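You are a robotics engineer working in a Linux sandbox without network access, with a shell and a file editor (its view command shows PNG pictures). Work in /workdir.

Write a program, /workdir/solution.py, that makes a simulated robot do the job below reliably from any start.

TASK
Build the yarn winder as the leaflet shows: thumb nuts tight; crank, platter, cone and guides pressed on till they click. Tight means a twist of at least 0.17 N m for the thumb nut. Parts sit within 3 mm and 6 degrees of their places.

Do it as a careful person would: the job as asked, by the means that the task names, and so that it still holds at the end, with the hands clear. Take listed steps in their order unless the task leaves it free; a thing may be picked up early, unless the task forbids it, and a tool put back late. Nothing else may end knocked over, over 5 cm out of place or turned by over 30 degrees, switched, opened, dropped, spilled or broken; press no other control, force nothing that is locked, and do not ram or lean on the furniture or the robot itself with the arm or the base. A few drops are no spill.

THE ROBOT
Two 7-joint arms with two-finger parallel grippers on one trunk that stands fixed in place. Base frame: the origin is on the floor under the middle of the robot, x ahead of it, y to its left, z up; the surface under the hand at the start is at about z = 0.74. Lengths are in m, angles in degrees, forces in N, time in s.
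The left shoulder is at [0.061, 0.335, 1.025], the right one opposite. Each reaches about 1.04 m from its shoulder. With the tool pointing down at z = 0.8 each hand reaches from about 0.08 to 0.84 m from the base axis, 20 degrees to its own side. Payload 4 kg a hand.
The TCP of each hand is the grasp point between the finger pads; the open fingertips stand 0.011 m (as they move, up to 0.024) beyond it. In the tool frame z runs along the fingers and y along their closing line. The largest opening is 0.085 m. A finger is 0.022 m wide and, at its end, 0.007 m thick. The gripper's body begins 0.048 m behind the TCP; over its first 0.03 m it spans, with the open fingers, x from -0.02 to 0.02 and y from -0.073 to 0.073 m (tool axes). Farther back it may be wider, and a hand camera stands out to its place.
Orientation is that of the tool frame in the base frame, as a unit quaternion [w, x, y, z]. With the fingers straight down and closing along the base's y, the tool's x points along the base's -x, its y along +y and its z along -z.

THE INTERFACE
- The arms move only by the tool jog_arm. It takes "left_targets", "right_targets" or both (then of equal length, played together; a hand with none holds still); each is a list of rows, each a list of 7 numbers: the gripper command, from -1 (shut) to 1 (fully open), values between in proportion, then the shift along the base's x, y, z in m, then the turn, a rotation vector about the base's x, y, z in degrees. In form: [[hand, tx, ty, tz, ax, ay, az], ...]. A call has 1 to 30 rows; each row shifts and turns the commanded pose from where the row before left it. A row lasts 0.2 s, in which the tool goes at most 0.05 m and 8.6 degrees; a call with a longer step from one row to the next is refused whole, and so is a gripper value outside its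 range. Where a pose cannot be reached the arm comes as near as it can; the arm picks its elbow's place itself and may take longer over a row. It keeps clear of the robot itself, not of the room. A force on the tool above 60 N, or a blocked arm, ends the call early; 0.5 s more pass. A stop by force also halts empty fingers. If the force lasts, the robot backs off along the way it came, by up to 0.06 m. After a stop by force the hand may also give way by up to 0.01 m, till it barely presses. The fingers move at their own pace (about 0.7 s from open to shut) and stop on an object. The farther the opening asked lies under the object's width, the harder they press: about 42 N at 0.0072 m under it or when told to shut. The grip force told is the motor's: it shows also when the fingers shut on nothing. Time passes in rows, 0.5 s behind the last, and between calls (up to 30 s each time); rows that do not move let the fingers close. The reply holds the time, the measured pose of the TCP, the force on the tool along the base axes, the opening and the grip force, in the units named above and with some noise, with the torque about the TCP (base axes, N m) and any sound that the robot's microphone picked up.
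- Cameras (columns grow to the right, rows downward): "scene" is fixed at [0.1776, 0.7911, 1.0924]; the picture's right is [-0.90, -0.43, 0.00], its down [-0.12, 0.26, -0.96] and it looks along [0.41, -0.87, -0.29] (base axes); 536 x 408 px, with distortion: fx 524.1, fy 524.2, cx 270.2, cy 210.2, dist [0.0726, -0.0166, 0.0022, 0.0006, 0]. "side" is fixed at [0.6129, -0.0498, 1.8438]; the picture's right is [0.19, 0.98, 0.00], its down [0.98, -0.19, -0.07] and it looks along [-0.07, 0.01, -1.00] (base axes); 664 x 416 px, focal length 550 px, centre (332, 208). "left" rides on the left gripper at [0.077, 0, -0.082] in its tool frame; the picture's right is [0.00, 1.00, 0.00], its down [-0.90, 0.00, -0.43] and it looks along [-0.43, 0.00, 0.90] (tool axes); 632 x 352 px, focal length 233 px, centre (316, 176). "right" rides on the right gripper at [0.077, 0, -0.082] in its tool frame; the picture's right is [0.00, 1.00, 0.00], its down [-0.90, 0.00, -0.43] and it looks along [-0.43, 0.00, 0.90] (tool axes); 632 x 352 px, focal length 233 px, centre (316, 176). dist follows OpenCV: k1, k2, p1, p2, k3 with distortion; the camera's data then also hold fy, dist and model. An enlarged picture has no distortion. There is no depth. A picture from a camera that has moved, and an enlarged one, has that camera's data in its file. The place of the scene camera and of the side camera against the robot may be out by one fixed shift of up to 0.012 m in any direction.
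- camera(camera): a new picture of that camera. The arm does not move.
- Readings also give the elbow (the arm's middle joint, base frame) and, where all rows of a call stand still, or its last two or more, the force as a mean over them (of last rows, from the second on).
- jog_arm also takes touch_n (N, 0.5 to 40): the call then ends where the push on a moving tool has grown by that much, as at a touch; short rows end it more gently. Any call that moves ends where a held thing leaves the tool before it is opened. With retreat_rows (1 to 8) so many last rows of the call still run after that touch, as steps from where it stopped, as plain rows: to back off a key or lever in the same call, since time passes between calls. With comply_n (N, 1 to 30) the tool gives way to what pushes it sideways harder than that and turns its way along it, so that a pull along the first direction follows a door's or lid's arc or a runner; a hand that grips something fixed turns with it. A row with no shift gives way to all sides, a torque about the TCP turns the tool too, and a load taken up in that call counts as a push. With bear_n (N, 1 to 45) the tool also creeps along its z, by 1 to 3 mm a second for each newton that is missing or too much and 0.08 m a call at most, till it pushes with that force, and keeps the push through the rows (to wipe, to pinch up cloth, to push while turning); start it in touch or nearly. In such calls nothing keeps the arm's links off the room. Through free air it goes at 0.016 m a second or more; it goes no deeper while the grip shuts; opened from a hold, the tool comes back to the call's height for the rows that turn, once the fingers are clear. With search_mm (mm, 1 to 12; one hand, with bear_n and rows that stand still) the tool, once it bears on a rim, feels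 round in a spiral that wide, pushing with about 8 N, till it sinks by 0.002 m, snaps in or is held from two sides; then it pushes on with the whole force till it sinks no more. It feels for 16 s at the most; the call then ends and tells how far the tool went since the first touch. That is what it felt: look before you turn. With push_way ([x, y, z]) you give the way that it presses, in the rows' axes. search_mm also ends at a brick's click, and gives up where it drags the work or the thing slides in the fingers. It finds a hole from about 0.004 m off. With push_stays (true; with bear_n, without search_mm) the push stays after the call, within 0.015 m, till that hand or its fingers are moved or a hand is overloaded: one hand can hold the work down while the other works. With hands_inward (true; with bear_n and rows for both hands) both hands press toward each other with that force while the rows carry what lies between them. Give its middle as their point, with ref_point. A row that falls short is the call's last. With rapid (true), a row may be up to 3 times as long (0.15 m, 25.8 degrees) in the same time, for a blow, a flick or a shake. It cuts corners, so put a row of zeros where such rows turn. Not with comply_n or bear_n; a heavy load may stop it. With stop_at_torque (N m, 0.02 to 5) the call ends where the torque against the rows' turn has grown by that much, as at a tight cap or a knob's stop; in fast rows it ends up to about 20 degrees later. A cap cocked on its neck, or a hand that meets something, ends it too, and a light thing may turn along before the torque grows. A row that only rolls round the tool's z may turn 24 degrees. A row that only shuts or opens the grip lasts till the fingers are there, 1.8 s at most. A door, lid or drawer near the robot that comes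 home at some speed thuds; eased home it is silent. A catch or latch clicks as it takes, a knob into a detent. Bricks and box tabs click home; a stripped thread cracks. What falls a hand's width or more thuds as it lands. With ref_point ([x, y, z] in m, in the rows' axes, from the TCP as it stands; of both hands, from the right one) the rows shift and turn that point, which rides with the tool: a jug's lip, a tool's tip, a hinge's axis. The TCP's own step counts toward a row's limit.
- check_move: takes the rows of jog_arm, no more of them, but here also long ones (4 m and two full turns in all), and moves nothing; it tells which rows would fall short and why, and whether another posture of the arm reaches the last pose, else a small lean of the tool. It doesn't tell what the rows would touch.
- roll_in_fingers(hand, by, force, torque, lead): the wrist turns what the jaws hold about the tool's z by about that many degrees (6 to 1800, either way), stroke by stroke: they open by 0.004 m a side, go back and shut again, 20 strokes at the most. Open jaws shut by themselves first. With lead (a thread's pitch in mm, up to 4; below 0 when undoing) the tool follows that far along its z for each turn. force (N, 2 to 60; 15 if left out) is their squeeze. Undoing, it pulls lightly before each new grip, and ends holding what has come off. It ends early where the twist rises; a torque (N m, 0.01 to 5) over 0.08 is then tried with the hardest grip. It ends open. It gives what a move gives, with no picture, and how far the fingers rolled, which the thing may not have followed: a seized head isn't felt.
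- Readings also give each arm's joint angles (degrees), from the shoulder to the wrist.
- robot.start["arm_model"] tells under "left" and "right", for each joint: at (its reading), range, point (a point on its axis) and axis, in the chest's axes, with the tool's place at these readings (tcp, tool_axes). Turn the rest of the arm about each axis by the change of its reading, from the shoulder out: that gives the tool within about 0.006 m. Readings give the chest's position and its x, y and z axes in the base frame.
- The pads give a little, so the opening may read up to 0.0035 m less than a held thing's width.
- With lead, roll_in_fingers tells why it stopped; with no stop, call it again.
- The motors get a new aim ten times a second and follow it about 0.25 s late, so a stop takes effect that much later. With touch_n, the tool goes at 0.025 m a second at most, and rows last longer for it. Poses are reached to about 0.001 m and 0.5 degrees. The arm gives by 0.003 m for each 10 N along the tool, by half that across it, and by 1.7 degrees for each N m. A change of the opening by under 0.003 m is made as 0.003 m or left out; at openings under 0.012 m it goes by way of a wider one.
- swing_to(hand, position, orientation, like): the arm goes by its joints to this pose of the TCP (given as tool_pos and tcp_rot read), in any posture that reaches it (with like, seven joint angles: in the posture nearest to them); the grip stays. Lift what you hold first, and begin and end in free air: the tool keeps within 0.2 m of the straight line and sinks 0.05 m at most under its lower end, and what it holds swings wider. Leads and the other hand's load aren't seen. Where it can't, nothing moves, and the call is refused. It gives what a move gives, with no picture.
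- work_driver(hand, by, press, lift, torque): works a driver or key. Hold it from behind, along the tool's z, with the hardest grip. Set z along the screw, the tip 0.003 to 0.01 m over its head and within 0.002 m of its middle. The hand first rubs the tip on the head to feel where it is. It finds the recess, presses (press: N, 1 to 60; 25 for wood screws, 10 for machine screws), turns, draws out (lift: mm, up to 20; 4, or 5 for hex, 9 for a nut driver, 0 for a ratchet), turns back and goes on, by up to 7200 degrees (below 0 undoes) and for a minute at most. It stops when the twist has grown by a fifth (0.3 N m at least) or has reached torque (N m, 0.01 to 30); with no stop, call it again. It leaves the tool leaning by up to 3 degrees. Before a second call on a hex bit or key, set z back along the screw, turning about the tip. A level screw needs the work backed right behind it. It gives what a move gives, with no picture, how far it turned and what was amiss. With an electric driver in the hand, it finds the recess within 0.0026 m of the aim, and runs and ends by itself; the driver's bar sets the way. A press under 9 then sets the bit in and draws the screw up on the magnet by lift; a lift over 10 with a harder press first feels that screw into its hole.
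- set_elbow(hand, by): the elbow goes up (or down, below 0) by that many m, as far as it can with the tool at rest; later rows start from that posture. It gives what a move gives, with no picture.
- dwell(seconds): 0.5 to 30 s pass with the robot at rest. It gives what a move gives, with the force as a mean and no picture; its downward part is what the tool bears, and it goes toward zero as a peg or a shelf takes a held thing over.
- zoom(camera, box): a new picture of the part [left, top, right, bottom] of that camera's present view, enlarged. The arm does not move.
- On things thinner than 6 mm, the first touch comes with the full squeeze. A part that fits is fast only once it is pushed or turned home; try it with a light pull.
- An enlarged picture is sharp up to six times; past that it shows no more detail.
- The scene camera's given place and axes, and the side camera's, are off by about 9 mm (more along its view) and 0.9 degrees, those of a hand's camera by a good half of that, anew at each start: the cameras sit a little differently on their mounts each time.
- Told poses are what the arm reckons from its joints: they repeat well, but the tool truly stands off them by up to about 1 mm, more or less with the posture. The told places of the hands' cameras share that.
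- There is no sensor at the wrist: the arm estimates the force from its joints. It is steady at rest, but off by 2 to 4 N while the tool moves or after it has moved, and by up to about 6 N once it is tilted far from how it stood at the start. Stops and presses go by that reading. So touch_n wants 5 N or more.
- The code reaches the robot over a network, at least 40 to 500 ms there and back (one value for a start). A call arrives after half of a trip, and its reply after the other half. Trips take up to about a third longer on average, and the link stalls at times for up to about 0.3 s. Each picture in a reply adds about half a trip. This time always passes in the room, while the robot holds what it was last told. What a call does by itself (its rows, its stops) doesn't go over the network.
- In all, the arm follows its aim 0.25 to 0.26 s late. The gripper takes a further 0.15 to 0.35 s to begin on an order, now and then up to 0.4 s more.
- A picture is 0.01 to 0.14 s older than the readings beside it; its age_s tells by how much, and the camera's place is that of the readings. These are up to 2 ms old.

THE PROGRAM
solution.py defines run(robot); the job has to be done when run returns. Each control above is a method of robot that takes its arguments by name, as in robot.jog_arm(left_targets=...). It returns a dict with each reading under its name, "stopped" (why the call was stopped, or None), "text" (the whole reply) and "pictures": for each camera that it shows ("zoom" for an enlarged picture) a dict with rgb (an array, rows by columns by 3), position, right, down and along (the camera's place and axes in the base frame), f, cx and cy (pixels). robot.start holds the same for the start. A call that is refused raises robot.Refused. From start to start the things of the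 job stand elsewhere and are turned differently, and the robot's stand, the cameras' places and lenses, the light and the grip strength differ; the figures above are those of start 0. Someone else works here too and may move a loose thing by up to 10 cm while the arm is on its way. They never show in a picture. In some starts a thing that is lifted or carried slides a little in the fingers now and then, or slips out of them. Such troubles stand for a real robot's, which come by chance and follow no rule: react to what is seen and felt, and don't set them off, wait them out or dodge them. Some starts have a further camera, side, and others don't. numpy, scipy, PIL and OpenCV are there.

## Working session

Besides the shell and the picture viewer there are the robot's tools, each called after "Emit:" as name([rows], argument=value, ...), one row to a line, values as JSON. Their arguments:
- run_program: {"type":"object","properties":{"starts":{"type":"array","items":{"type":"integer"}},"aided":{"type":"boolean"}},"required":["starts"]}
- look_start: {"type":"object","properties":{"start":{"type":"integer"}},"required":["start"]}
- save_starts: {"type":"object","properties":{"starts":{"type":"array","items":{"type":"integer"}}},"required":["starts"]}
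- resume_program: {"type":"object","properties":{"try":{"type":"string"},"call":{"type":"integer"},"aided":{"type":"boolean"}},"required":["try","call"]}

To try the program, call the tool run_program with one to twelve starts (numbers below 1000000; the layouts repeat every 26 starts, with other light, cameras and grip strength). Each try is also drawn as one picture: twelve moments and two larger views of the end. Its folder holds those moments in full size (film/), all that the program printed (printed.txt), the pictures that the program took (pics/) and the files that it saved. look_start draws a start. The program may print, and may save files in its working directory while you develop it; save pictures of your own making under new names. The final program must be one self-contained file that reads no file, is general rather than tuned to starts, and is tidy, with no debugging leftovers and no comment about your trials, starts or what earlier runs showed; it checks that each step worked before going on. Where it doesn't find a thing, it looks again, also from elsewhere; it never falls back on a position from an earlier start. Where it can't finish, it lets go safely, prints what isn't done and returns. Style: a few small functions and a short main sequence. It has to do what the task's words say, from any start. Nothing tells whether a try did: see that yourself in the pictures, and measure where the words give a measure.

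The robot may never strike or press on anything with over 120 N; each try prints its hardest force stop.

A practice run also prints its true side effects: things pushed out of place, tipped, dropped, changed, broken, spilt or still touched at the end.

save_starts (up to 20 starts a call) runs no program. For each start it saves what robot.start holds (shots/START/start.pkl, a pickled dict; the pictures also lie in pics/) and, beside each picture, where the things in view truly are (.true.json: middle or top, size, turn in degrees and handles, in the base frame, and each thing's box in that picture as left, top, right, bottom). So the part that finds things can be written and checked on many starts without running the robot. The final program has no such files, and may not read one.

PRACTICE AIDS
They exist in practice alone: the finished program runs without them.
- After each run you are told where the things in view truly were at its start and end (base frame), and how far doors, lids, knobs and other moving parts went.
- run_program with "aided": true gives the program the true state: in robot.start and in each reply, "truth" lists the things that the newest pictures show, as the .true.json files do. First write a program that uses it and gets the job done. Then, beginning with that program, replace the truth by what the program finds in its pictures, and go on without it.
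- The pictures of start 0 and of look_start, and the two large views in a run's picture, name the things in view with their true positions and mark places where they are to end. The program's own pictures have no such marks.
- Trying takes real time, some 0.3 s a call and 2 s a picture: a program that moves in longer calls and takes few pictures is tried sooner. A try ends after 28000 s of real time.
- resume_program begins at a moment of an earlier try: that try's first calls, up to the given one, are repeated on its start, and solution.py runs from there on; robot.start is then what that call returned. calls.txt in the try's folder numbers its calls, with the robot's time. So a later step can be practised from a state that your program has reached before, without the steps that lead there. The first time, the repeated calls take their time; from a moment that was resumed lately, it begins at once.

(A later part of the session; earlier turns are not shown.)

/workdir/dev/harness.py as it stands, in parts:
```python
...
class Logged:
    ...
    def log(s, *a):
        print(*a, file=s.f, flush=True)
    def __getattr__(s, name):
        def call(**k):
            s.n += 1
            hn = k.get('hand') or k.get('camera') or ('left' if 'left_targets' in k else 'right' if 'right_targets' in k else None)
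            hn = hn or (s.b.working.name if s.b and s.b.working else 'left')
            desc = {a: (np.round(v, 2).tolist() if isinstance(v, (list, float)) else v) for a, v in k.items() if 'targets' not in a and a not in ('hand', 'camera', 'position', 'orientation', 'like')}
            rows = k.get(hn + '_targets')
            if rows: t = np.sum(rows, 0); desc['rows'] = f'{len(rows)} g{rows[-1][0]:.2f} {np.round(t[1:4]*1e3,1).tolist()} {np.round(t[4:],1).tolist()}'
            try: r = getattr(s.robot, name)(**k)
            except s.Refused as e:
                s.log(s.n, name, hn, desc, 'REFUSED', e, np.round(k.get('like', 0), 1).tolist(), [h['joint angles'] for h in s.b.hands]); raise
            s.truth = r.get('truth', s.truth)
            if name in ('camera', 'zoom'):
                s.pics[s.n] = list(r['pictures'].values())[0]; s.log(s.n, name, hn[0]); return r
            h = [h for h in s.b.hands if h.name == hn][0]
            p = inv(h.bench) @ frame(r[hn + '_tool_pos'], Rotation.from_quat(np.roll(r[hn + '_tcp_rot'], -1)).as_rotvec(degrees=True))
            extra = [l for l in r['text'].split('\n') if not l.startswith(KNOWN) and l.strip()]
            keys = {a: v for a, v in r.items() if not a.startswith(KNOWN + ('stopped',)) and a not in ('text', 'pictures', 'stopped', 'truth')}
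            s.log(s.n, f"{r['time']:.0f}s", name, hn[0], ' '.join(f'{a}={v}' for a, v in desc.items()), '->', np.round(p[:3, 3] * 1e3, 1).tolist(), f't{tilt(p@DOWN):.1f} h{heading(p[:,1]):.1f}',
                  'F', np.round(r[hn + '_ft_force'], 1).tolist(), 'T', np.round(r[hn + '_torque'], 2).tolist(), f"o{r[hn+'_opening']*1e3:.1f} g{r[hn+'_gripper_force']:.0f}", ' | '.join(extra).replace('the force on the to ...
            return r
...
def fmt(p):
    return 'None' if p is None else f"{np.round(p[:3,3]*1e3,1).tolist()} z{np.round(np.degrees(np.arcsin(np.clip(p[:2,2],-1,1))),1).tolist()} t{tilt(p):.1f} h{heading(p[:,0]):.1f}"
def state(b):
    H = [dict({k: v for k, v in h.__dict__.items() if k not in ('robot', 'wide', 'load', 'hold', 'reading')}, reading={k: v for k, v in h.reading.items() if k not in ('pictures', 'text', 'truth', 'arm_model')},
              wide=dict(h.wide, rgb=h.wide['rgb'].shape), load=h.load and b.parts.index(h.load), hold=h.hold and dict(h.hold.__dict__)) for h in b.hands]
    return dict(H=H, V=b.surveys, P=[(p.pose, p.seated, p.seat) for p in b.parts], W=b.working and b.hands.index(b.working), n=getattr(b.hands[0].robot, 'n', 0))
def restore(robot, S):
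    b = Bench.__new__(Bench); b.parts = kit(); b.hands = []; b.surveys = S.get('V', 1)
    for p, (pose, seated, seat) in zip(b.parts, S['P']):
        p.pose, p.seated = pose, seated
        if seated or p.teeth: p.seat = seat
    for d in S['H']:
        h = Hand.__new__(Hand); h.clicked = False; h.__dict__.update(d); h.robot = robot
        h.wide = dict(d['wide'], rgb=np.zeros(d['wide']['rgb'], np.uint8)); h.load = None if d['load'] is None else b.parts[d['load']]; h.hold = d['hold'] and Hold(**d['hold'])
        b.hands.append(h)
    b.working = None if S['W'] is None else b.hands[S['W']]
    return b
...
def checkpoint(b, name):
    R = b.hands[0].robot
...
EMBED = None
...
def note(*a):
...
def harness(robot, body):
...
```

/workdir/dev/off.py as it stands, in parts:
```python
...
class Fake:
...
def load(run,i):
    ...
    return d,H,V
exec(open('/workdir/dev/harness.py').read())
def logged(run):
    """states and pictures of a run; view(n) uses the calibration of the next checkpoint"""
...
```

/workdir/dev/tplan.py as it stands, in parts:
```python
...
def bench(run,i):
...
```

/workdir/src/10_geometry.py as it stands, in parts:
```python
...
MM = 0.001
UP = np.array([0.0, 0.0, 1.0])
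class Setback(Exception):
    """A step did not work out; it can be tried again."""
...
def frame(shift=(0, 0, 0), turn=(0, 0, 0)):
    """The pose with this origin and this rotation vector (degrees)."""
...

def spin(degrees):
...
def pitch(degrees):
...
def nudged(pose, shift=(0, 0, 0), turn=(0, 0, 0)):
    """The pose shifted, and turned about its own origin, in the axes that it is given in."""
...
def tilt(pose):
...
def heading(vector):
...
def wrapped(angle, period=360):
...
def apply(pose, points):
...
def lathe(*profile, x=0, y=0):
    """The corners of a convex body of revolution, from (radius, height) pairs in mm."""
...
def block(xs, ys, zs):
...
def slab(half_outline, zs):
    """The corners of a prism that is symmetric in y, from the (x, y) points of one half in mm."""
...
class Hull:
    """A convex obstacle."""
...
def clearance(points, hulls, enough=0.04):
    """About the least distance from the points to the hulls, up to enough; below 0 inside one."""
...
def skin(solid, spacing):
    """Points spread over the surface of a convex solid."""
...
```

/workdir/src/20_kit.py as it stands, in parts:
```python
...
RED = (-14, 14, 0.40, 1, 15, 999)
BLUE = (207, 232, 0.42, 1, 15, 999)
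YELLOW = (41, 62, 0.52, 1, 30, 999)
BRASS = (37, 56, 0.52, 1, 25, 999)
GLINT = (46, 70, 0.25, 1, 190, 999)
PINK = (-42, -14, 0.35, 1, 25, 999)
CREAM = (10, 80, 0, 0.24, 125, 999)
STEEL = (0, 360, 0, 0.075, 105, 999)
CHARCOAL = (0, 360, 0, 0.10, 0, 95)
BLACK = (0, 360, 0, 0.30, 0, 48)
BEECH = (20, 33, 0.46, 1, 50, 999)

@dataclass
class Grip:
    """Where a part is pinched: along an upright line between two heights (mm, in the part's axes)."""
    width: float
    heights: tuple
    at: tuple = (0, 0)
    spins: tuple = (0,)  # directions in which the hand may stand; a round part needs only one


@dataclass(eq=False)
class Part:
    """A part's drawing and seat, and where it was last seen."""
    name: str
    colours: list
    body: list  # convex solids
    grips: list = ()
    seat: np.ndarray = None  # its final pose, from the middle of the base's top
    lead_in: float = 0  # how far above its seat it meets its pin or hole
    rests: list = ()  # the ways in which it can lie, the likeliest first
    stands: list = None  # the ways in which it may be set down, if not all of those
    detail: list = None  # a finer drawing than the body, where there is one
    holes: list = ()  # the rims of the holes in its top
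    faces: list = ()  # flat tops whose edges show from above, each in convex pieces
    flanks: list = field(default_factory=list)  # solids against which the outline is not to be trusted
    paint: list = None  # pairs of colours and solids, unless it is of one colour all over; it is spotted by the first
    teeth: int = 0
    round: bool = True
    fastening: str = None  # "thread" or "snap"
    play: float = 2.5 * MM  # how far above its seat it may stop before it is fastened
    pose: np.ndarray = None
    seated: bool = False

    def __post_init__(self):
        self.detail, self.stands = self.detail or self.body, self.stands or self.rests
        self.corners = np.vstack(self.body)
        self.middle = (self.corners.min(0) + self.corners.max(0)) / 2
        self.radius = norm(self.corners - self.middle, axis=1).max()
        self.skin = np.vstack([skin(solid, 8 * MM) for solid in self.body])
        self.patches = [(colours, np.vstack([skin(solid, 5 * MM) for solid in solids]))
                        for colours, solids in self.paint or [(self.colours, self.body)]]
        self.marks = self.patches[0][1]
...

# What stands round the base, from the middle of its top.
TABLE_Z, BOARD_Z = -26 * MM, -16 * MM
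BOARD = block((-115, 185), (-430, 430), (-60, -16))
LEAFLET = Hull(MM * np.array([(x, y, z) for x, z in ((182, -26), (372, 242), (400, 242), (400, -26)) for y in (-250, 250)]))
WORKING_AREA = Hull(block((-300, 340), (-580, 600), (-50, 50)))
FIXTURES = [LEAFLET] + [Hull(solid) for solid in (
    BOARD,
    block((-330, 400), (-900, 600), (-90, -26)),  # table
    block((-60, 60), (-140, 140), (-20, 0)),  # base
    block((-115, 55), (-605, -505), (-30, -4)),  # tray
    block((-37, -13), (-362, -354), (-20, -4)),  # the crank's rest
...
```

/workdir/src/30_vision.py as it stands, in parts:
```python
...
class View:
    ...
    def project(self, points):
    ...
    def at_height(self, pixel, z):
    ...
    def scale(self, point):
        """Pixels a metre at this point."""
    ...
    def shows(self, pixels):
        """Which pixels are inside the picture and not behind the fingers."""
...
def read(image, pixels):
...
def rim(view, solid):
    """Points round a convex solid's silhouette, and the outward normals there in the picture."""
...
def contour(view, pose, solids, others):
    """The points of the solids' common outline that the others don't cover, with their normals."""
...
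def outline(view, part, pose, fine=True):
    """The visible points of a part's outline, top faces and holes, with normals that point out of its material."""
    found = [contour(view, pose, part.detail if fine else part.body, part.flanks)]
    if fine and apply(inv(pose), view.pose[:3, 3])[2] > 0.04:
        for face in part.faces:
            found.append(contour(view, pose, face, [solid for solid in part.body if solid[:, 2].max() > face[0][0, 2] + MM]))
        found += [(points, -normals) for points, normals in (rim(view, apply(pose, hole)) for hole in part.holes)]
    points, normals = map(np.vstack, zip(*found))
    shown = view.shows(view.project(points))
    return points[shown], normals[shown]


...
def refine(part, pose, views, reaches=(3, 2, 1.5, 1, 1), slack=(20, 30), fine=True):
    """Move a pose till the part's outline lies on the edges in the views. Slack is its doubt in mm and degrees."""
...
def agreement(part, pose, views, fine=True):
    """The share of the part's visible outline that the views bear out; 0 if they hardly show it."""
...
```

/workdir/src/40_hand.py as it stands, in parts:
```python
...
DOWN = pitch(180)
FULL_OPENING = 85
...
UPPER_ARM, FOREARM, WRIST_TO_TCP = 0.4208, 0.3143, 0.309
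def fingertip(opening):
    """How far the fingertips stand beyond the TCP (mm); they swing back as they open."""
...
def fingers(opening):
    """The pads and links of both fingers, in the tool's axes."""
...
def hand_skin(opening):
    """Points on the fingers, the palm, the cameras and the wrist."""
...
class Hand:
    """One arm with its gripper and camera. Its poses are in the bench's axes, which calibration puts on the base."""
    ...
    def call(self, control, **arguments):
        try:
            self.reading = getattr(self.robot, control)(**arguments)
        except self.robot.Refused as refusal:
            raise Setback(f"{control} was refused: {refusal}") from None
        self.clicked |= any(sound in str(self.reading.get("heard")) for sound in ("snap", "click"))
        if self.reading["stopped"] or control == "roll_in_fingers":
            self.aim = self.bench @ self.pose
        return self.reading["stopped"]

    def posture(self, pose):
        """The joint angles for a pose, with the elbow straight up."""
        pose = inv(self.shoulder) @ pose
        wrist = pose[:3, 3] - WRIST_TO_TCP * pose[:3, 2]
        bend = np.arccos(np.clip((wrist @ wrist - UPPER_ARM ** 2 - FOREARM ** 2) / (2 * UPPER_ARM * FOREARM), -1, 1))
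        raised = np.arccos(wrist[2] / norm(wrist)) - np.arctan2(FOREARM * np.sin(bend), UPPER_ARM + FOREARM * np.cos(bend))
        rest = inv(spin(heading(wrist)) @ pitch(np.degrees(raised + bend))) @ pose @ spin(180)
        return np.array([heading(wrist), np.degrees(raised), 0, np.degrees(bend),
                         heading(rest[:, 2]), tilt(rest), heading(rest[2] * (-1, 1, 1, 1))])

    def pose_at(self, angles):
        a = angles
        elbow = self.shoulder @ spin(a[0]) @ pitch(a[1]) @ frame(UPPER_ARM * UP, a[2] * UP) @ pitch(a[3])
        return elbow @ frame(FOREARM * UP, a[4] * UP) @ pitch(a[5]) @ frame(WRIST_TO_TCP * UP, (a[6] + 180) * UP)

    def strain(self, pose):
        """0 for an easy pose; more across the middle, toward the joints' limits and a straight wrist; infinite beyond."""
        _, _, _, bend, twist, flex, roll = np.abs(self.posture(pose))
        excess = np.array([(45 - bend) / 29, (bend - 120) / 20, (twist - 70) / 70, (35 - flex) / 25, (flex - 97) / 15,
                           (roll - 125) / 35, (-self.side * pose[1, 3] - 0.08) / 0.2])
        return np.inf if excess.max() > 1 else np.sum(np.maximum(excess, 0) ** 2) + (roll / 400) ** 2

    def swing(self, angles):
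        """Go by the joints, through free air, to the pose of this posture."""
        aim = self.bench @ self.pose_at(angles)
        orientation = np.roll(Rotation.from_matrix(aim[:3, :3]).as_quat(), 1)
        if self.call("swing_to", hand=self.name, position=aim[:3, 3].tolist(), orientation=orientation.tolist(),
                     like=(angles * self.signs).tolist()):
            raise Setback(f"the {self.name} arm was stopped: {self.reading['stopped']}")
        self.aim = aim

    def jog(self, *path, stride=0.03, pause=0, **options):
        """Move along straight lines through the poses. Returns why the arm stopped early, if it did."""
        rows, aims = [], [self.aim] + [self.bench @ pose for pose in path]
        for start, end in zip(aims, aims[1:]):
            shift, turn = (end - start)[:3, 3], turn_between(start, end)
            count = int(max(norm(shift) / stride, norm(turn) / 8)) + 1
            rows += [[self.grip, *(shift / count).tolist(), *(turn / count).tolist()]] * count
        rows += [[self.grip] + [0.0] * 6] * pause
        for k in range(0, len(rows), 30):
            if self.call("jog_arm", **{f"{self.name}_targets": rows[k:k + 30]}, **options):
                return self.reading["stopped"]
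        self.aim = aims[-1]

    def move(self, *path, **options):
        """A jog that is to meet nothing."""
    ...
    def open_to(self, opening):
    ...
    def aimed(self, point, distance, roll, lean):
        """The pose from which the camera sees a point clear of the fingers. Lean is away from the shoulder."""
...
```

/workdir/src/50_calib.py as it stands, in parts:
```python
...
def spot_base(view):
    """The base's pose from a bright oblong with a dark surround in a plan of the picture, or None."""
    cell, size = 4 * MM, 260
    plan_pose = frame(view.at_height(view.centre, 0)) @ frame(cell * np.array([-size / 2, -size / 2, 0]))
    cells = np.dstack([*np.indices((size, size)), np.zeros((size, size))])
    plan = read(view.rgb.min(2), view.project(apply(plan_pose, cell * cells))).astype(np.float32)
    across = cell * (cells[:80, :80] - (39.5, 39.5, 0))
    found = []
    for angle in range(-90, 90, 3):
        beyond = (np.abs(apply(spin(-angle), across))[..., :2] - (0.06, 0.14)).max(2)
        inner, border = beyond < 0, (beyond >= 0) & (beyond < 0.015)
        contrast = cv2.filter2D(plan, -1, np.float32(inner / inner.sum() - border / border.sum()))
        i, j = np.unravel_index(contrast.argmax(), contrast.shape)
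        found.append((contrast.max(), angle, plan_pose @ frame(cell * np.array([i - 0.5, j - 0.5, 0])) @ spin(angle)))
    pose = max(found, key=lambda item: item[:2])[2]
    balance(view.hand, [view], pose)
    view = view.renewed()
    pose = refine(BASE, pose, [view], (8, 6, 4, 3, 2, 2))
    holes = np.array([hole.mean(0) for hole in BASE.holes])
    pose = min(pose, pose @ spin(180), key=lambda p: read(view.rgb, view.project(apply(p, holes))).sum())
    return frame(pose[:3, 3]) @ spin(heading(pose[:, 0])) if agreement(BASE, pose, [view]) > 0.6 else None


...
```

```bash
cd /workdir; cp -r src /tmp/src_v1; python3 - <<'E'
import re
def sub(f,a,b,n=1):
    s=open(f).read();assert s.count(a)>=1,(f,a);open(f,'w').write(s.replace(a,b) if n==0 else s.replace(a,b,n))
# ---------------- kit
f='src/20_kit.py';s=open(f).read()
head=s[:s.index('@dataclass\nclass Grip')];tail=s[s.index('# What stands round the base'):]
open(f,'w').write(head+'''@dataclass
class Grip:
    """Where a part is pinched: along an upright line between two heights (mm, in the part's axes)."""
    width: float
    heights: tuple
    at: tuple = (0, 0)
    spins: tuple = (90,)  # directions in which the hand may stand; a round part needs only one


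@dataclass
class Side:
    """The edges that show inside a part's outline, from above or from below."""
    faces: list = ()  # flat faces, each in convex pieces
    holes: list = ()


@dataclass(eq=False)
class Part:
    """A part's drawing and seat, and where it was last seen."""
    name: str
    colours: list
    body: list  # convex solids
    grips: list = ()
    seat: np.ndarray = None  # its final pose, from the middle of the base's top
    lead_in: float = 0  # how far above its seat it meets its pin or hole
    stands: list = ()  # the ways in which it lies steadily, the likeliest first
    leans: list = ()  # other ways in which it can come to lie
    detail: list = None  # a finer drawing than the body, where there is one
    top: Side = field(default_factory=Side)
    bottom: Side = field(default_factory=Side)
    flanks: list = field(default_factory=list)  # solids against which the outline is not to be trusted
    paint: list = None  # pairs of colours and solids, unless it is of one colour all over; it is spotted by the first
    teeth: int = 0
    round: bool = True
    fastening: str = None  # "thread" or "snap"
    play: float = 2.5 * MM  # how far above its seat it may stop before it is fastened
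    pose: np.ndarray = None
    fast: bool = False
    done: bool = False

    def __post_init__(self):
        self.detail, self.rests = self.detail or self.body, [*self.stands, *self.leans]
        self.corners = np.vstack(self.body)
        self.middle = (self.corners.min(0) + self.corners.max(0)) / 2
        self.radius = norm(self.corners - self.middle, axis=1).max()
        self.skin = np.vstack([skin(solid, 8 * MM) for solid in self.body])
        self.patches = [(colours, np.vstack([skin(solid, 5 * MM) for solid in solids]))
                        for colours, solids in self.paint or [(self.colours, self.body)]]
        self.marks = self.patches[0][1]


def tipped(*angles):
    return [pitch(angle) for angle in angles]


def rolled(*angles):
    return [frame(turn=(side * angle, 0, 0)) for angle in angles for side in (-1, 1)]


def place(x, y, z, angle=0):
    return frame(MM * np.array([x, y, z]), angle * UP)


def gear(name, colour, teeth, y, stands, leans, shaft=True):
    """A gear of module 3 with a hub and, on two of them, a shaft."""
    r = 1.5 * teeth
    tooth = slab([(r - 3.5, 2.5), (r, 1.87), (r + 2.68, 0.67)], (0, 10))
    boss = [lathe((10.5, 0), (10.5, 19.5), (10.1, 19.9))] + [lathe((6.95, 0), (6.95, 48.9), (5.9, 50))] * shaft
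    wheel = [lathe((r - 3.28, 0), (r - 3.28, 10))] + [apply(spin(360 * k / teeth), tooth) for k in range(teeth)]
    grips = [Grip(14, (21, 49)) if shaft else Grip(21, (11, 19.5)), Grip(2 * r + 5, (0, 10))]
    return Part(name, [colour], [lathe((r + 2.3, 0), (r + 2.3, 10))] + boss, grips, place(0, y, 2), 18 * MM, stands, leans,
                detail=wheel + boss, teeth=teeth,
                top=Side([[solid[solid[:, 2] > 0] for solid in wheel]], [] if shaft else [lathe((3.25, 19.9))]),
                bottom=Side([[solid[solid[:, 2] == 0] for solid in wheel]], [lathe((3.25, 0))]))


def gear_plate():
    holes = [lathe((r, 6), y=y) for y, r in ((-96, 3.8), (-42, 7.8), (55, 7.8), (96, 3.8))]
    grips = [Grip(40, (0, 6), (0, y), (90, 270)) for y in (0, -20, 20)]
    body = [block((-20, 20), (-110, 110), (0, 6))]
    return Part("gear plate", [STEEL], body, grips, place(0, -18, 22), 30 * MM,
                tipped(0), [place(0, 0, 12)] + rolled(10) + tipped(-25, 25),
                detail=[block((-20, 20), (-110, 110), (5.8, 6))], top=Side(holes=holes), flanks=body, round=False)


def thumb_nut(name, y):
    return Part(name, [BRASS, GLINT], [lathe((12.2, 4), (12.2, 14)), lathe((7, 0), (7, 4))], [Grip(24.5, (4, 14))],
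                place(0, y, 28), 14 * MM, tipped(0, 90), tipped(22, 55, 125, 158, 180),
                top=Side([[lathe((12, 14))]], [lathe((3.3, 14))]),
                bottom=Side([[lathe((12, 4))], [lathe((7, 0))]], [lathe((3.3, 0))]), fastening="thread", play=8.5 * MM)


def crank():
    hub = lathe((11.9, 0), (11.9, 12.2))
    arm = slab([(-11.9, 7.4), (-6, 12.3), (49, 8.4), (52.8, 7.4), (55.1, 3.3)], (12.2, 18.7))
    knob = lathe((4.3, 18.7), (9.7, 35.4), (9.15, 47.7), (7.1, 49.8), x=45.4)
    grips = [Grip(67, (12, 18.5), (21.6, 0), (90, 270)), Grip(24, (2, 18), spins=(0, 180)),
             Grip(19.2, (33, 48), (45.4, 0), range(0, 360, 30)), Grip(24, (1, 10), spins=(90, 270))]
    return Part("crank", [CHARCOAL, BLACK, BEECH], [hub, arm, knob], grips, place(0, -60, 40, -90), 12 * MM,
                rolled(90), rolled(70, 110, 40) + tipped(16, -147), paint=[([BEECH], [knob]), ([CHARCOAL, BLACK], [hub, arm])],
                round=False, fastening="snap", play=5 * MM)


def platter():
    body = [lathe((30.3, 14), (30.3, 19), (29.3, 20)), lathe((9, 20), (9, 36), (8, 38)), lathe((12, 0), (12, 14))]
    grips = [Grip(18, (21, 36)), Grip(60.5, (14, 20)), Grip(24, (1, 13))]
    return Part("platter", [CREAM], body, grips, place(0, 37, 40), 12 * MM, tipped(0, 141), tipped(14, 33, 60, 90, 120, 180),
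                top=Side([[lathe((29.6, 19.8))], [lathe((8, 38))]]),
                bottom=Side([[lathe((30, 14))], [lathe((12, 0))]], [lathe((7.2, 0))]), fastening="snap", play=5 * MM)


def winding_cone():
    body = [lathe((19.1, 0), (19.1, 18.5)), lathe((18.5, 18.5), (13.3, 81.2)),
            lathe((13.3, 81.2), (15.6, 86), (14.8, 87.8), (13.6, 90.1))]
    return Part("winding cone", [PINK], body, [Grip(32, (52, 87)), Grip(36, (20, 50))], place(0, 37, 60), 18 * MM,
                tipped(92, 0), tipped(70, 115, 180), fastening="snap", play=5 * MM)


def yarn_guide(name, x):
    head = [lathe((4.95, 97), (8, 102.5), (8, 105.7), (7.4, 106.8)), lathe((5.9, 86.2), (8, 89.2), (8, 92.1), (4.95, 97))]
    return Part(name, [CREAM, STEEL], head + [lathe((4, 0), (4, 86.2))], [Grip(16, (88, 105))], place(x, 122, -12), 12 * MM,
                tipped(87.5), tipped(0, 70, 102), paint=[([CREAM, STEEL], head)], fastening="snap", play=7 * MM)


def kit():
    """The parts in the order of the leaflet."""
    return [gear("idler gear", YELLOW, 14, -2.5, tipped(0, 90), tipped(15, 45, 125, 160, 180), shaft=False),
            gear("small gear", RED, 12, 37, tipped(0, 108), tipped(17, 45, 80, 135, 180)),
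            gear("large gear", BLUE, 24, -60, tipped(0, 129), tipped(14, 35, 60, 95, 155)),
            gear_plate(), thumb_nut("left thumb nut", 78), thumb_nut("right thumb nut", -114),
            crank(), platter(), winding_cone(), yarn_guide("far yarn guide", 36), yarn_guide("near yarn guide", -36)]


BASE = Part("base", [CREAM], [block((-59.8, 59.8), (-139.8, 139.8), (-1, -0.8))], round=False,
            top=Side(holes=[lathe((4.6, -0.5), x=x, y=122) for x in (-36, 36)]), flanks=[block((-60, 60), (-140, 140), (-16, -1))])

'''+tail)
sub('src/50_calib.py','BASE.holes','BASE.top.holes')
# ---------------- vision
sub('src/30_vision.py','''    """The visible points of a part's outline, top faces and holes, with normals that point out of its material."""
    found = [contour(view, pose, part.detail if fine else part.body, part.flanks)]
    if fine and apply(inv(pose), view.pose[:3, 3])[2] > 0.04:
        for face in part.faces:
            found.append(contour(view, pose, face, [solid for solid in part.body if solid[:, 2].max() > face[0][0, 2] + MM]))
        found += [(points, -normals) for points, normals in (rim(view, apply(pose, hole)) for hole in part.holes)]
''','''    """The visible points of a part's outline, faces and holes, with normals that point out of its material."""
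    found = [contour(view, pose, part.detail if fine else part.body, part.flanks)]
    height = (apply(inv(pose), view.pose[:3, 3]) - part.middle)[2]
    if fine and abs(height) > 0.04:
        side, sign = (part.top, 1) if height > 0 else (part.bottom, -1)
        for face in side.faces:
            nearer = [solid for solid in part.body if (sign * (solid - face[0][0]))[:, 2].max() > MM]
            found.append(contour(view, pose, face, nearer))
        found += [(points, -normals) for points, normals in (rim(view, apply(pose, hole)) for hole in side.holes)]
''')
# ---------------- hand
f='src/40_hand.py';s=open(f).read()
a=s.index('        self.clicked |= any');b=s.index('    def jog(self')
s=s[:a]+'''        self.clicked |= any(sound in str(self.reading.get("heard")) for sound in ("snap", "click"))
        if self.reading["stopped"] or control == "roll_in_fingers" or "out of reach" in self.reading["text"]:
            self.aim = self.bench @ self.pose
        return self.reading["stopped"]

    def posture(self, poses):
        """The joint angles for a pose, or for a stack of them, with the elbow straight up."""
        poses = inv(self.shoulder) @ poses
        x, y, z = (poses[..., :3, 3] - WRIST_TO_TCP * poses[..., :3, 2]).T
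        bend = np.arccos(np.clip((x * x + y * y + z * z - UPPER_ARM ** 2 - FOREARM ** 2) / (2 * UPPER_ARM * FOREARM), -1, 1))
        lift = np.arctan2(np.hypot(x, y), z) - np.arctan2(FOREARM * np.sin(bend), UPPER_ARM + FOREARM * np.cos(bend))
        undone = Rotation.from_euler("YZ", -np.array([lift + bend, np.arctan2(y, x)]).T).as_matrix()
        across, closing, along = (undone @ poses[..., :3, :3]).T
        wrist = np.arctan2(along[1], along[0]), np.arccos(np.clip(along[2], -1, 1)), np.arctan2(-closing[2], across[2])
        return np.degrees([np.arctan2(y, x), lift, 0 * x, bend, *wrist]).T

    def pose_at(self, angles):
        a = angles
        elbow = self.shoulder @ spin(a[0]) @ pitch(a[1]) @ frame(UPPER_ARM * UP, a[2] * UP) @ pitch(a[3])
        return elbow @ frame(FOREARM * UP, a[4] * UP) @ pitch(a[5]) @ frame(WRIST_TO_TCP * UP, (a[6] + 180) * UP)

    def strain(self, poses):
        """0 for an easy pose; more across the middle, toward the joints' limits and a straight wrist; infinite beyond."""
        _, _, _, bend, twist, flex, roll = np.abs(self.posture(poses)).T
        excess = np.array([(45 - bend) / 29, (bend - 120) / 20, (twist - 70) / 70, (35 - flex) / 25, (flex - 97) / 15,
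                           (roll - 125) / 35, (-self.side * poses[..., 1, 3] - 0.08) / 0.2])
        return np.where(excess.max(0) > 1, np.inf, np.sum(np.maximum(excess, 0) ** 2, 0) + (roll / 400) ** 2)

    def lifted(self, pose, level):
        """The pose raised to this level, and drawn toward the shoulder as far as the arm's reach needs."""
        rise, inward = max(level - pose[2, 3], 0) * UP, (self.shoulder - pose)[:3, 3] * (1, 1, 0)
        poses = np.array([nudged(pose, rise + share * inward) for share in np.arange(0, 0.3, 0.015)])
        _, _, _, bend, _, flex, _ = self.posture(poses).T
        return poses[np.argmax((bend > 14) & (flex < 114))]

    def swing(self, start, end):
        """Go from one posture to another through free air: by the joints or, if that is refused, in small steps."""
        aim = self.bench @ self.pose_at(end)
        orientation = np.roll(Rotation.from_matrix(aim[:3, :3]).as_quat(), 1)
        try:
            stopped = self.call("swing_to", hand=self.name, position=aim[:3, 3].tolist(), orientation=orientation.tolist(),
                                like=(end * self.signs).tolist())
        except Setback:
            stopped = self.jog(*map(self.pose_at, np.linspace(start, end, 7)[1:]), stride=0.02)
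        if stopped:
            raise Setback(f"the {self.name} arm was stopped: {stopped}")
        self.aim = aim

'''+s[b:]
open(f,'w').write(s)
E
cat > src/60_search.py <<'E'


# ---------------------------------------------------------------- finding the parts

LEVEL = (0.05, 0.05, 30)  # the doubt about the turn of a thing that stands flat


def support(points):
    """The height of what lies under each point: base, board or table."""
    over = [((points > solid.min(0)) & (points < solid.max(0)))[..., :2].all(-1) for solid in (BASE.corners, BOARD)]
    return np.select(over, [0, BOARD_Z], TABLE_Z)


def blobs(part, view):
    """The middles of the patches of the part's colour that are about its size and lie in the working area."""
    mask = cv2.morphologyEx(np.uint8(view.mask(*part.patches[0][0])), cv2.MORPH_OPEN, np.ones((3, 3)))
    _, _, stats, middles = cv2.connectedComponentsWithStats(mask)
    size = np.prod(np.sort(np.ptp(part.marks, axis=0))[1:])
    for area, middle in zip(stats[1:, cv2.CC_STAT_AREA], middles[1:]):
        point = view.at_height(middle, 0)
        on_bench = clearance(point[None], [WORKING_AREA]) < 0 < clearance(np.linspace(point, view.pose[:3, 3], 40), [LEAFLET])
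        if on_bench and 0.1 < area / view.scale(point) ** 2 / size < 3:
            yield middle


def laid(part, turn, view, pixel, floor):
    """The pose, turned thus, in which the part lies on a floor of this height with its coloured middle at this pixel."""
    middle = apply(turn, part.marks.mean(0))
    height = floor + turn[2, 3] + middle[2] - apply(turn, part.corners)[:, 2].min()
    return frame(view.at_height(pixel, height) - middle) @ turn


def colour_match(part, pose, views):
    """How well the part's colours fill its silhouette, and end at its outline and holes, in the views that show it."""
    scores = []
    for view, (colours, marks) in product(views, part.patches):
        mask, pixels = view.mask(*colours), view.project(apply(pose, marks))
        shown = view.shows(pixels)
        if shown.mean() > 0.6:
            middle = pixels.mean(0)
            hull = cv2.convexHull(np.float32(pixels))[:, 0] - middle
            ring = np.vstack([hull + (np.roll(hull, 1, 0) - hull) * share for share in (0, 0.33, 0.67)])
            ring += ring / (norm(ring, axis=1)[:, None] + 1e-9) * 4 * MM * view.scale(pose[:3, 3])
            holes = sum(read(mask, view.project(apply(pose, hole.mean(0)))) for hole in part.top.holes if not part.round)
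            inner = middle + 0.9 * (pixels[shown] - middle)
            scores.append(read(mask, inner).mean() - read(mask, middle + ring).mean() - 0.08 * holes)
    return np.sum(scores) / (len(scores) + 0.3)


def showing(part, pose, views):
    """The five views, at most, that show the part largest."""
    views = [view for view in views if view.shows(view.project(apply(pose, part.marks))).mean() > 0.6]
    return sorted(views, key=lambda view: -view.scale(pose[:3, 3]))[:5]


def fit(part, pose, views, level):
    """Refine a rough pose, with a gear's teeth turned to where the views show them."""
    views, turn = showing(part, pose, views), LEVEL if level else 30
    pose = refine(part, pose, views, (10, 7, 5, 4, 3), (20, 0.1 if part.teeth else turn), fine=False)
    if part.teeth:
        turned = [pose @ spin(angle) for angle in np.linspace(-180, 180, 8, endpoint=False) / part.teeth]
        pose = max(turned, key=lambda p: agreement(part, p, views))
    return refine(part, pose, views, slack=(20, turn))


def credit(part, pose, views, obstacles):
    """How well a pose fits the edges in the views; less if the part would float or be sunk into the bench."""
    corners = apply(pose, part.corners)
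    sunk = (np.minimum(support(corners), part.seat[2, 3]) - corners[:, 2]).max()
    misfit = max(sunk, clearance(apply(pose, part.skin), obstacles))
    return agreement(part, pose, showing(part, pose, views)) - max(misfit - 1.5 * MM, 0) / 0.02


def rough_poses(part, view, pixel, views):
    """For each way in which the part can lie at a patch, the best few poses by colour, with their scores."""
    found = []
    for rest in part.rests:
        step = 360 if part.round and tilt(rest) % 180 < 1 else 45 if part.round and tilt(rest) < 35 else 12
        point = apply(laid(part, rest, view, pixel, BOARD_Z), part.marks.mean(0))
        floors = {float(support(point))}
        if support(np.linspace(point, view.at_height(pixel, 0.06), 5)).max() > BOARD_Z:
            floors |= {0, 0.014, 0.028, 0.042, 0.06}
        near = [other for other in views if other.shows(other.project(np.array([point, point + 0.04 * UP]))).any()]
        poses = [laid(part, spin(angle) @ rest, view, pixel, floor) for angle in range(0, 360, step) for floor in floors]
        scored = [(colour_match(part, pose, near), pose) for pose in poses]
        found += sorted(scored, key=lambda guess: -guess[0])[:4 if step == 45 else 2]
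    return sorted(found, key=lambda guess: -guess[0])


def guesses(part, views, taken):
    """Rough poses at the three likeliest patches of the part's colour, leaving out those at the taken points."""
    spots, patches = list(taken), []
    for view, pixel in ((view, pixel) for view in views for pixel in blobs(part, view)):
        if all(norm(view.project(spot) - pixel) > 10 * MM * view.scale(spot) for spot in spots):
            patches.append(rough_poses(part, view, pixel, views))
            spots.append(apply(patches[-1][0][1], part.marks.mean(0)))
    for found in sorted(patches, key=lambda found: -found[0][0])[:3]:
        yield from (pose for score, pose in found if score > max(0.15, found[0][0] - 0.3))


def search(part, views, others, obstacles):
    """The pose that best explains the views, starting with the one last known; None if none does."""
    best, found = 0.5, None
    if part.pose is not None:
        pose = fit(part, part.pose, views, tilt(part.pose) < 1)
        score = credit(part, pose, views, obstacles)
        note('hint', part.name, pose, score)
        if score > 0.88:
            return pose
        if score > 0.6:
            best, found = score - 0.1, pose
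    taken = [apply(other.pose, other.marks.mean(0)) for other in others]
    for guess in guesses(part, views, taken):
        pose = fit(part, guess, views, tilt(guess) < 1)
        score = credit(part, pose, views, obstacles) * max(colour_match(part, pose, views), 0) ** 0.5
        score -= 0.04 * (tilt(guess) > 1) + 0.04 * (tilt(guess) > 120)
        if score > best and all(norm(apply(pose, part.marks.mean(0)) - point) > 12 * MM for point in taken):
            best, found = score, pose
    note('search', part.name, found, best)
    return found


def apart(part, pose, other):
    """How far two poses of a part lie from each other, at the worst of its ends; a round part's spin doesn't count."""
    ends = np.outer((part.corners[:, 2].min(), part.corners[:, 2].max()), UP) if part.round else part.corners
    return norm(apply(pose, ends) - apply(other, ends), axis=1).max()
E
cat > src/65_plan.py <<'E'


# ---------------------------------------------------------------- choosing a hold

STAND_OFF = 0.05  # how far the hand stands back before and after a hold
SPREAD = 13  # by how much (mm) the fingers open wider than what they take


@dataclass
class Hold:
    """A way to take a part: the tool's pose in the part's axes."""
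    pose: np.ndarray
    width: float
    cost: float = 0

    @property
    def spread(self):
        return min(self.width + SPREAD, FULL_OPENING)


def backed(tool, distance=STAND_OFF):
    return tool @ frame(-distance * UP)


def raised(pose, height):
    return frame(height * UP) @ pose


@cache
def holds(part):
    """The holds that pinch a part along one of its grips and touch it nowhere else, the firmest first."""
    found, own = [], [Hull(solid) for solid in part.body]
    for rank, grip in enumerate(part.grips):
        tip = fingertip(grip.width)
        line = MM * np.array([(*grip.at, z) for z in np.arange(*grip.heights, 0.5)])
        for angle, lean, depth, offset in product(grip.spins, range(-180, 180, 10), (0, 2, 4, 6, 9, 13), (0, -4, 4, -8, 8)):
            pose = frame(line.mean(0)) @ spin(angle) @ pitch(lean) @ DOWN @ place(offset, 0, depth - tip)
            x, _, z = apply(inv(pose), line).T / MM
            covered = np.sum((np.abs(x) < 10) & (z < tip - 1) & (z > tip - 36))
            if covered >= 6 and clearance(apply(pose, hand_skin(grip.width + 5)), own, 2 * MM) > 1.5 * MM:
                slant = min(abs(lean) / 50, (lean / 50) ** 2) + (depth < 4) * abs(lean) / 60
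                found.append(Hold(pose, grip.width, 0.6 * rank + slant + abs(offset) / 10 + 2 * max(1 - covered / min(len(line), 44), 0)))
    return sorted(found, key=lambda hold: hold.cost)


def room(tool, hold, obstacles):
    """The hand's clearance in a hold, and on its way there."""
    stages = ((0, hold.width), (0, hold.spread), (0.015, hold.spread), (0.03, hold.spread), (STAND_OFF, FULL_OPENING))
    least = 8 * MM
    for back, opening in stages:
        if least > 0:
            least = clearance(apply(backed(tool, back), hand_skin(opening)), obstacles, least)
    return least


def easiest(hand, options, hold, obstacles, limit=np.inf):
    """Of pairs of a cost and a part's pose, the one that the hand holds most easily, with its whole cost; under a limit."""
    costs, poses = map(np.array, zip(*options))
    tools = poses @ hold.pose
    lean, skew = np.arccos(np.clip(-tools[:, 2, 2], -1, 1)) / (np.pi / 2), np.abs(tools[:, 2, 1])
    costs = np.where((lean < 1.07) & (skew < 0.6), costs + lean ** 2 + skew ** 2, np.inf)
    if costs.min() < limit:
        costs += np.maximum(hand.strain(tools), hand.strain(raised(backed(tools), 0.03)))
    best = (limit, None)
    for k in np.argsort(costs):
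        if costs[k] >= best[0]:
            break
        clear = room(tools[k], hold, obstacles) / MM
        cost = costs[k] + (8 - clear) / 8 + max(3 - clear, 0)
        if clear > 1.5 and cost < best[0]:
            best = (cost, poses[k])
    return best


def spun(part, pose):
    """The poses that look the same as this one, as options."""
    count = part.teeth or (24 if part.round else 1)
    return [(0, pose @ spin(360 * k / count)) for k in range(count)]


def plan(part, goals, hands, obstacles):
    """The hand, the part's pose and the hold with which it is best taken to one of the goals; None if there is no way."""
    best, found, starts = 20, None, spun(part, part.pose)
    for hold, hand in product(holds(part), hands):
        limit = best - hold.cost
        if limit > 0:
            taking, start = easiest(hand, starts, hold, obstacles, limit)
            putting, goal = easiest(hand, goals, hold, obstacles, limit - taking) if start is not None else (0, None)
            if goal is not None:
                best, found = hold.cost + taking + putting, (hand, start, hold)
    return found


def stopovers(part, obstacles):
    """Poses on the two freest spots of the board in which a part can be left; the handier for the next hold, the cheaper."""
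    standing = [hull for hull in obstacles if hull.high[2] > BOARD_Z + MM]
    options = []
    for side in (1, -1):
        spots = [np.array([x, side * y, BOARD_Z]) for y in (0.24, 0.21, 0.27, 0.3) for x in (0, -0.03, 0.03, -0.06, 0.06)]
        spot = max(spots, key=lambda point: clearance(point + lathe((35, 5), (15, 5)), standing, 0.035))
        for rest, angle, half in product(part.stands, range(0, 360, 15), (0, 180) if part.round else (0,)):
            turn = spin(angle) @ rest @ spin(half)
            foot = np.append(apply(turn, part.middle)[:2], apply(turn, part.corners)[:, 2].min())
            awkward = abs(wrapped(heading(turn[:, 2]) - 125 * side)) / 50 if tilt(rest) > 60 else 0
            if clearance(apply(frame(spot - foot) @ turn, part.skin), standing) > 8 * MM:
                options.append((tilt(rest) / 25 + awkward, frame(spot - foot) @ turn))
    return options
E
cat > src/70_bench.py <<'E'


# ---------------------------------------------------------------- moving about and looking

class Bench:
    """The two hands and what is known of the parts."""

    def __init__(self, robot):
        self.hands = [Hand(robot, name) for name in ("left", "right")]
        self.parts = kit()
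        self.working = self.hands[1]  # the hand that moved last; it is parked before the other one starts
        self.surveys = 0

    def others(self, but):
        return [part for part in self.parts if part.pose is not None and part is not but]

    def obstacles(self, but=None):
        return FIXTURES + [Hull(apply(part.pose, solid)) for part in self.others(but) for solid in part.body]

    def travel(self, hand, goal):
        """Rise as far as the way needs, swing over and come down at the goal."""
        if self.working is not hand:
            self.park()
        self.working = hand
        points = hand_skin(FULL_OPENING)
        if hand.load:
            points = np.vstack([hand_skin(hand.hold.width), apply(inv(hand.hold.pose), hand.load.skin)])
        obstacles, here = self.obstacles(but=hand.load), hand.pose
        drift = hand["joint angles"] * hand.signs - hand.posture(here)
        for level in min(here[2, 3], goal[2, 3]) + np.arange(0, 0.4, 0.01):
            start, end = hand.lifted(here, level), hand.lifted(goal, level)
            way = np.linspace(hand.posture(start) + drift, hand.posture(end), 25)
            if all(clearance(apply(hand.pose_at(angles), points), obstacles) > 0.02 for angles in way):
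                break
        else:
            raise Setback("no clear way was found")
        if level > here[2, 3]:
            hand.move(start)
        stops = np.linspace(way[0], way[-1], 2 + int(np.abs(way[-1] - way[0])[:6].max() / 45))
        for leg in zip(stops, stops[1:]):
            hand.swing(*leg)
        if norm(end - goal) > MM:
            hand.move(goal, stride=0.02)

    def park(self):
        hand = self.working
        self.travel(hand, hand.shoulder @ frame((0.3, 0.16 * hand.side, 0.05)) @ spin(180) @ DOWN)

    def look(self, hand, point, distance, roll, radius=None):
        """A view of a point from about this distance; with a radius, enlarged."""
        obstacles = self.obstacles()
        for back, lean, share in product((0, 0.05, 0.1), (12, 25, 38), (1, 0.5, 0)):
            pose = hand.aimed(np.array(point), distance + back, 180 + share * roll, lean)
            if hand.strain(pose) < 1.2 and clearance(apply(pose, hand_skin(FULL_OPENING)), obstacles) > 0.025:
                self.travel(hand, pose)
                hand.call("dwell", seconds=0.5)
                return hand.view(point, radius) if radius else hand.view()
        raise Setback("no place was found to look from")

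    def find_base(self):
        """Put the bench's axes on the base."""
        for (y, roll), hand in product(((0, -50), (0.15, 50), (-0.15, 0), (0.3, -30), (-0.3, 30)), self.hands):
            pose = spot_base(self.look(hand, (0, y, 0), 0.42, roll))
            if pose is not None:
                for each in self.hands:
                    each.bench = each.bench @ pose
                return
        raise Setback("the winder's base was not found")

    def calibrate(self, hand):
        return calibrate(hand, [self.look(hand, (0, 0, 0), *stop) for stop in ((0.3, -70), (0.27, 0), (0.3, 70))])

    def survey(self, hand):
        """Wide views of this hand's half of the bench, from other places each time."""
        x, turn = ((0.03, 0), (-0.06, -40), (0.09, 30))[self.surveys % 3]
        stops = ((0, 40),) * (self.surveys > 0) + ((0.15, 0), (0.33, 70), (0.42, 0))
        return [self.look(hand, (x, y * hand.side, 0), 0.34, (roll + turn) * hand.side) for y, roll in stops]

    def find_parts(self, views=()):
        """Look over the whole bench and find every loose part, those with a known place first."""
        views = list(views)
        for hand in sorted(self.hands, key=lambda hand: hand is not self.working):
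            views += self.survey(hand)
        self.surveys += 1
        loose = [part for part in self.parts if not part.done]
        for part in sorted(loose, key=lambda part: part.pose is None):
            part.pose = search(part, views, self.others(part), self.obstacles(part))
        for first, twin in zip(loose, loose[1:]):
            if np.array_equal(first.corners, twin.corners):
                first.pose, twin.pose = sorted((first.pose, twin.pose),
                                               key=lambda pose: np.inf if pose is None else apart(first, pose, first.seat))

    def locate(self, part):
        """Measure a part's pose in two close views; where it isn't, look over the whole bench."""
        for _ in range(3):
            if part.pose is None:
                self.find_parts()
            if part.pose is not None:
                middle = apply(part.pose, part.middle)
                hand = self.hands[int(middle[1] < 0)]
                views = [self.look(hand, middle, 0.25, roll, part.radius + 0.03) for roll in (-50, 50)]
                part.pose = search(part, views, self.others(part), self.obstacles(part))
            if part.pose is not None:
                return
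        raise Setback(f"the {part.name} was not found")
E
cat > src/80_work.py <<'E'


# ---------------------------------------------------------------- taking and putting

HOVER = 8 * MM  # how far above its pin or hole a part waits for the last look
TOUCH = 8  # N


def close_look(hand, part, pose):
    return hand.view(apply(pose, part.middle), part.radius + 12 * MM)


def follow(part, guesses, view, slack):
    """Refine the guesses, the likeliest first, till the view bears one out. Returns the best; None if none is good."""
    best, found = 0.6, None
    for guess, turn in product(guesses, (0, 180 / part.teeth) if part.teeth else (0,)):
        pose = refine(part, guess @ spin(turn), [view], (4, 3, 2, 1.5, 1, 1), slack)
        score = agreement(part, pose, [view])
        if score > best:
            best, found = score, pose
        if best > 0.8:
            break
    note('follow', part.name, found, best)
    return found


def confirm(hand, part, pose):
    """Make sure by a close look that the part is about at this pose, and note where exactly."""
    shifts = sorted(product((0, -5, 5), (0, -5, 5), (0, -4, 4)), key=norm)
    guesses = (nudged(pose, MM * np.array(shift)) for shift in shifts)
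    note('confirm', pose)
    found = follow(part, guesses, close_look(hand, part, pose), (5, LEVEL if tilt(pose) < 1 else 5))
    part.pose = pose if found is None else found
    if found is None:
        raise Setback(f"the {part.name} is not where it should be")


def gauge(hand):
    """Measure how the load sits in the fingers. Returns how far it had shifted."""
    part, before = hand.load, inv(hand.hold.pose)
    if not hand.holding:
        raise Setback(f"the {part.name} is not in the fingers")
    view = close_look(hand, part, hand.pose @ before)
    view.pose = hand.camera @ hand.mount
    slips = sorted(product((0, -5, 5), (0, 5, -5, 10), (0, -5, 5, -10, 10)), key=norm)
    note('gauge', before)
    held = follow(part, (place(x, 0, z) @ pitch(2 * turn) @ before for x, z, turn in slips), view, (5, 5))
    if held is None:
        raise Setback(f"the {part.name} does not sit in the fingers as it should")
    hand.hold = replace(hand.hold, pose=inv(held))
    return apart(part, before, held)


def pinch(bench, part, hand, pose, hold):
    """Check from close by that the part lies at this pose, then close the fingers on it."""
    bench.travel(hand, backed(pose @ hold.pose))
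    hand.move(pause=1)
    confirm(hand, part, pose)
    tool = part.pose @ hold.pose
    if room(tool, hold, bench.obstacles(but=part)) < -MM:
        raise Setback(f"the {part.name} needs another hold")
    hand.open_to(hold.spread)
    hand.move(backed(tool, 0.03), pause=1)
    if hand.jog(tool, stride=0.003, touch_n=TOUCH) and norm((hand.pose - tool)[:3, 3]) > 2.5 * MM:
        raise Setback(f"the fingers met something on their way to the {part.name}")
    hand.open_to(0)
    if abs(hand.opening - hold.width) > 6:
        hand.open_to(hold.spread)
        raise Setback(f"the fingers did not close on the {part.name}")
    hand.load, hand.hold = part, replace(hold, pose=inv(part.pose) @ hand.pose)


def take(bench, part, hand, pose, hold):
    pinch(bench, part, hand, pose, hold)
    hand.move(raised(hand.pose, STAND_OFF), stride=0.01, pause=1)
    gauge(hand)


def carry(bench, hand, goals, height):
    """Bring the load to this height over the easiest of the goals, and return that goal."""
    goal = easiest(hand, goals, hand.hold, bench.obstacles(but=hand.load))[1]
    if goal is None:
        raise Setback(f"the {hand.load.name} cannot be put down as it is held")
    bench.travel(hand, raised(goal @ hand.hold.pose, height + 0.025))
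    hand.move(raised(goal @ hand.hold.pose, height), stride=0.01, pause=2)
    return goal


def lower(hand, goal, height):
    """Feel the way down from this height over the goal. Returns how far above it the load stopped."""
    tool = goal @ hand.hold.pose
    hand.move(raised(tool, height), stride=0.003, pause=1)
    hand.jog(raised(tool, -3 * MM), stride=0.0015, touch_n=TOUCH)
    if not hand.holding:
        raise Setback(f"the {hand.load.name} is not in the fingers")
    note('short', (hand.pose - tool)[2, 3] / MM)
    return (hand.pose - tool)[2, 3]


def let_go(hand):
    """Open the fingers and draw back."""
    hand.load.pose, hand.load = hand.pose @ inv(hand.hold.pose), None
    hand.open_to(hand.hold.spread)
    hand.move(backed(hand.pose), stride=0.015)
    hand.open_to(FULL_OPENING)


def set_down(bench, hand):
    """Leave the load on a free spot of the board or, failing that, where it was taken from."""
    part = hand.load
    goal = carry(bench, hand, stopovers(part, bench.obstacles(but=part)) + [(20, part.pose)], 0.02)
    lower(hand, goal, 0.02)
    let_go(hand)


def fetch(bench, part, goals):
    """Get the part into a hand that can put it at one of the goals, if need be by way of free spots."""
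    for _ in range(4):
        obstacles = bench.obstacles(but=part)
        direct = plan(part, goals, bench.hands, obstacles)
        way = direct or plan(part, stopovers(part, obstacles), bench.hands, obstacles)
        if way is None:
            break
        note('plan', part.name, 'direct' if direct else 'stopover', way[0].name, way[2].width, way[2].pose, way[2].cost)
        take(bench, part, *way)
        if direct:
            return way[0]
        set_down(bench, way[0])
        bench.locate(part)
    raise Setback(f"no hold was found for the {part.name}")


# ---------------------------------------------------------------- assembling

TORQUE = 0.3  # N m, with a margin over the 0.17 that counts as tight


def is_crank(part):
    return part.name == "crank"


def seats(bench, part):
    """The poses in which the part may go on, as options. A gear's teeth must fall between the idler's."""
    idler = bench.parts[0]
    if part.teeth and part is not idler:
        toward = heading((part.seat - idler.pose)[:, 3])
        phase = (180 - idler.teeth * (toward - heading(idler.pose[:, 0]))) / part.teeth
        return spun(part, part.seat @ spin(toward + 180 - phase))
    if is_crank(part):
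        return [(abs(angle) / 400, part.seat @ spin(angle)) for angle in range(-165, 181, 15)]
    return spun(part, part.seat)


def askew(part):
    """By how many degrees the part has to turn to point as in the leaflet."""
    return wrapped(heading(part.seat[:, 0]) - heading(part.pose[:, 0]))


def off_seat(part):
    """How far the part is from its seat, however the crank points."""
    return apart(part, part.pose, part.seat @ spin(-askew(part)) if is_crank(part) else part.seat)


def sight_base(hand):
    """Put the hand's bench axes on the base as it is seen from here, which takes out the arm's own error."""
    view = hand.view()
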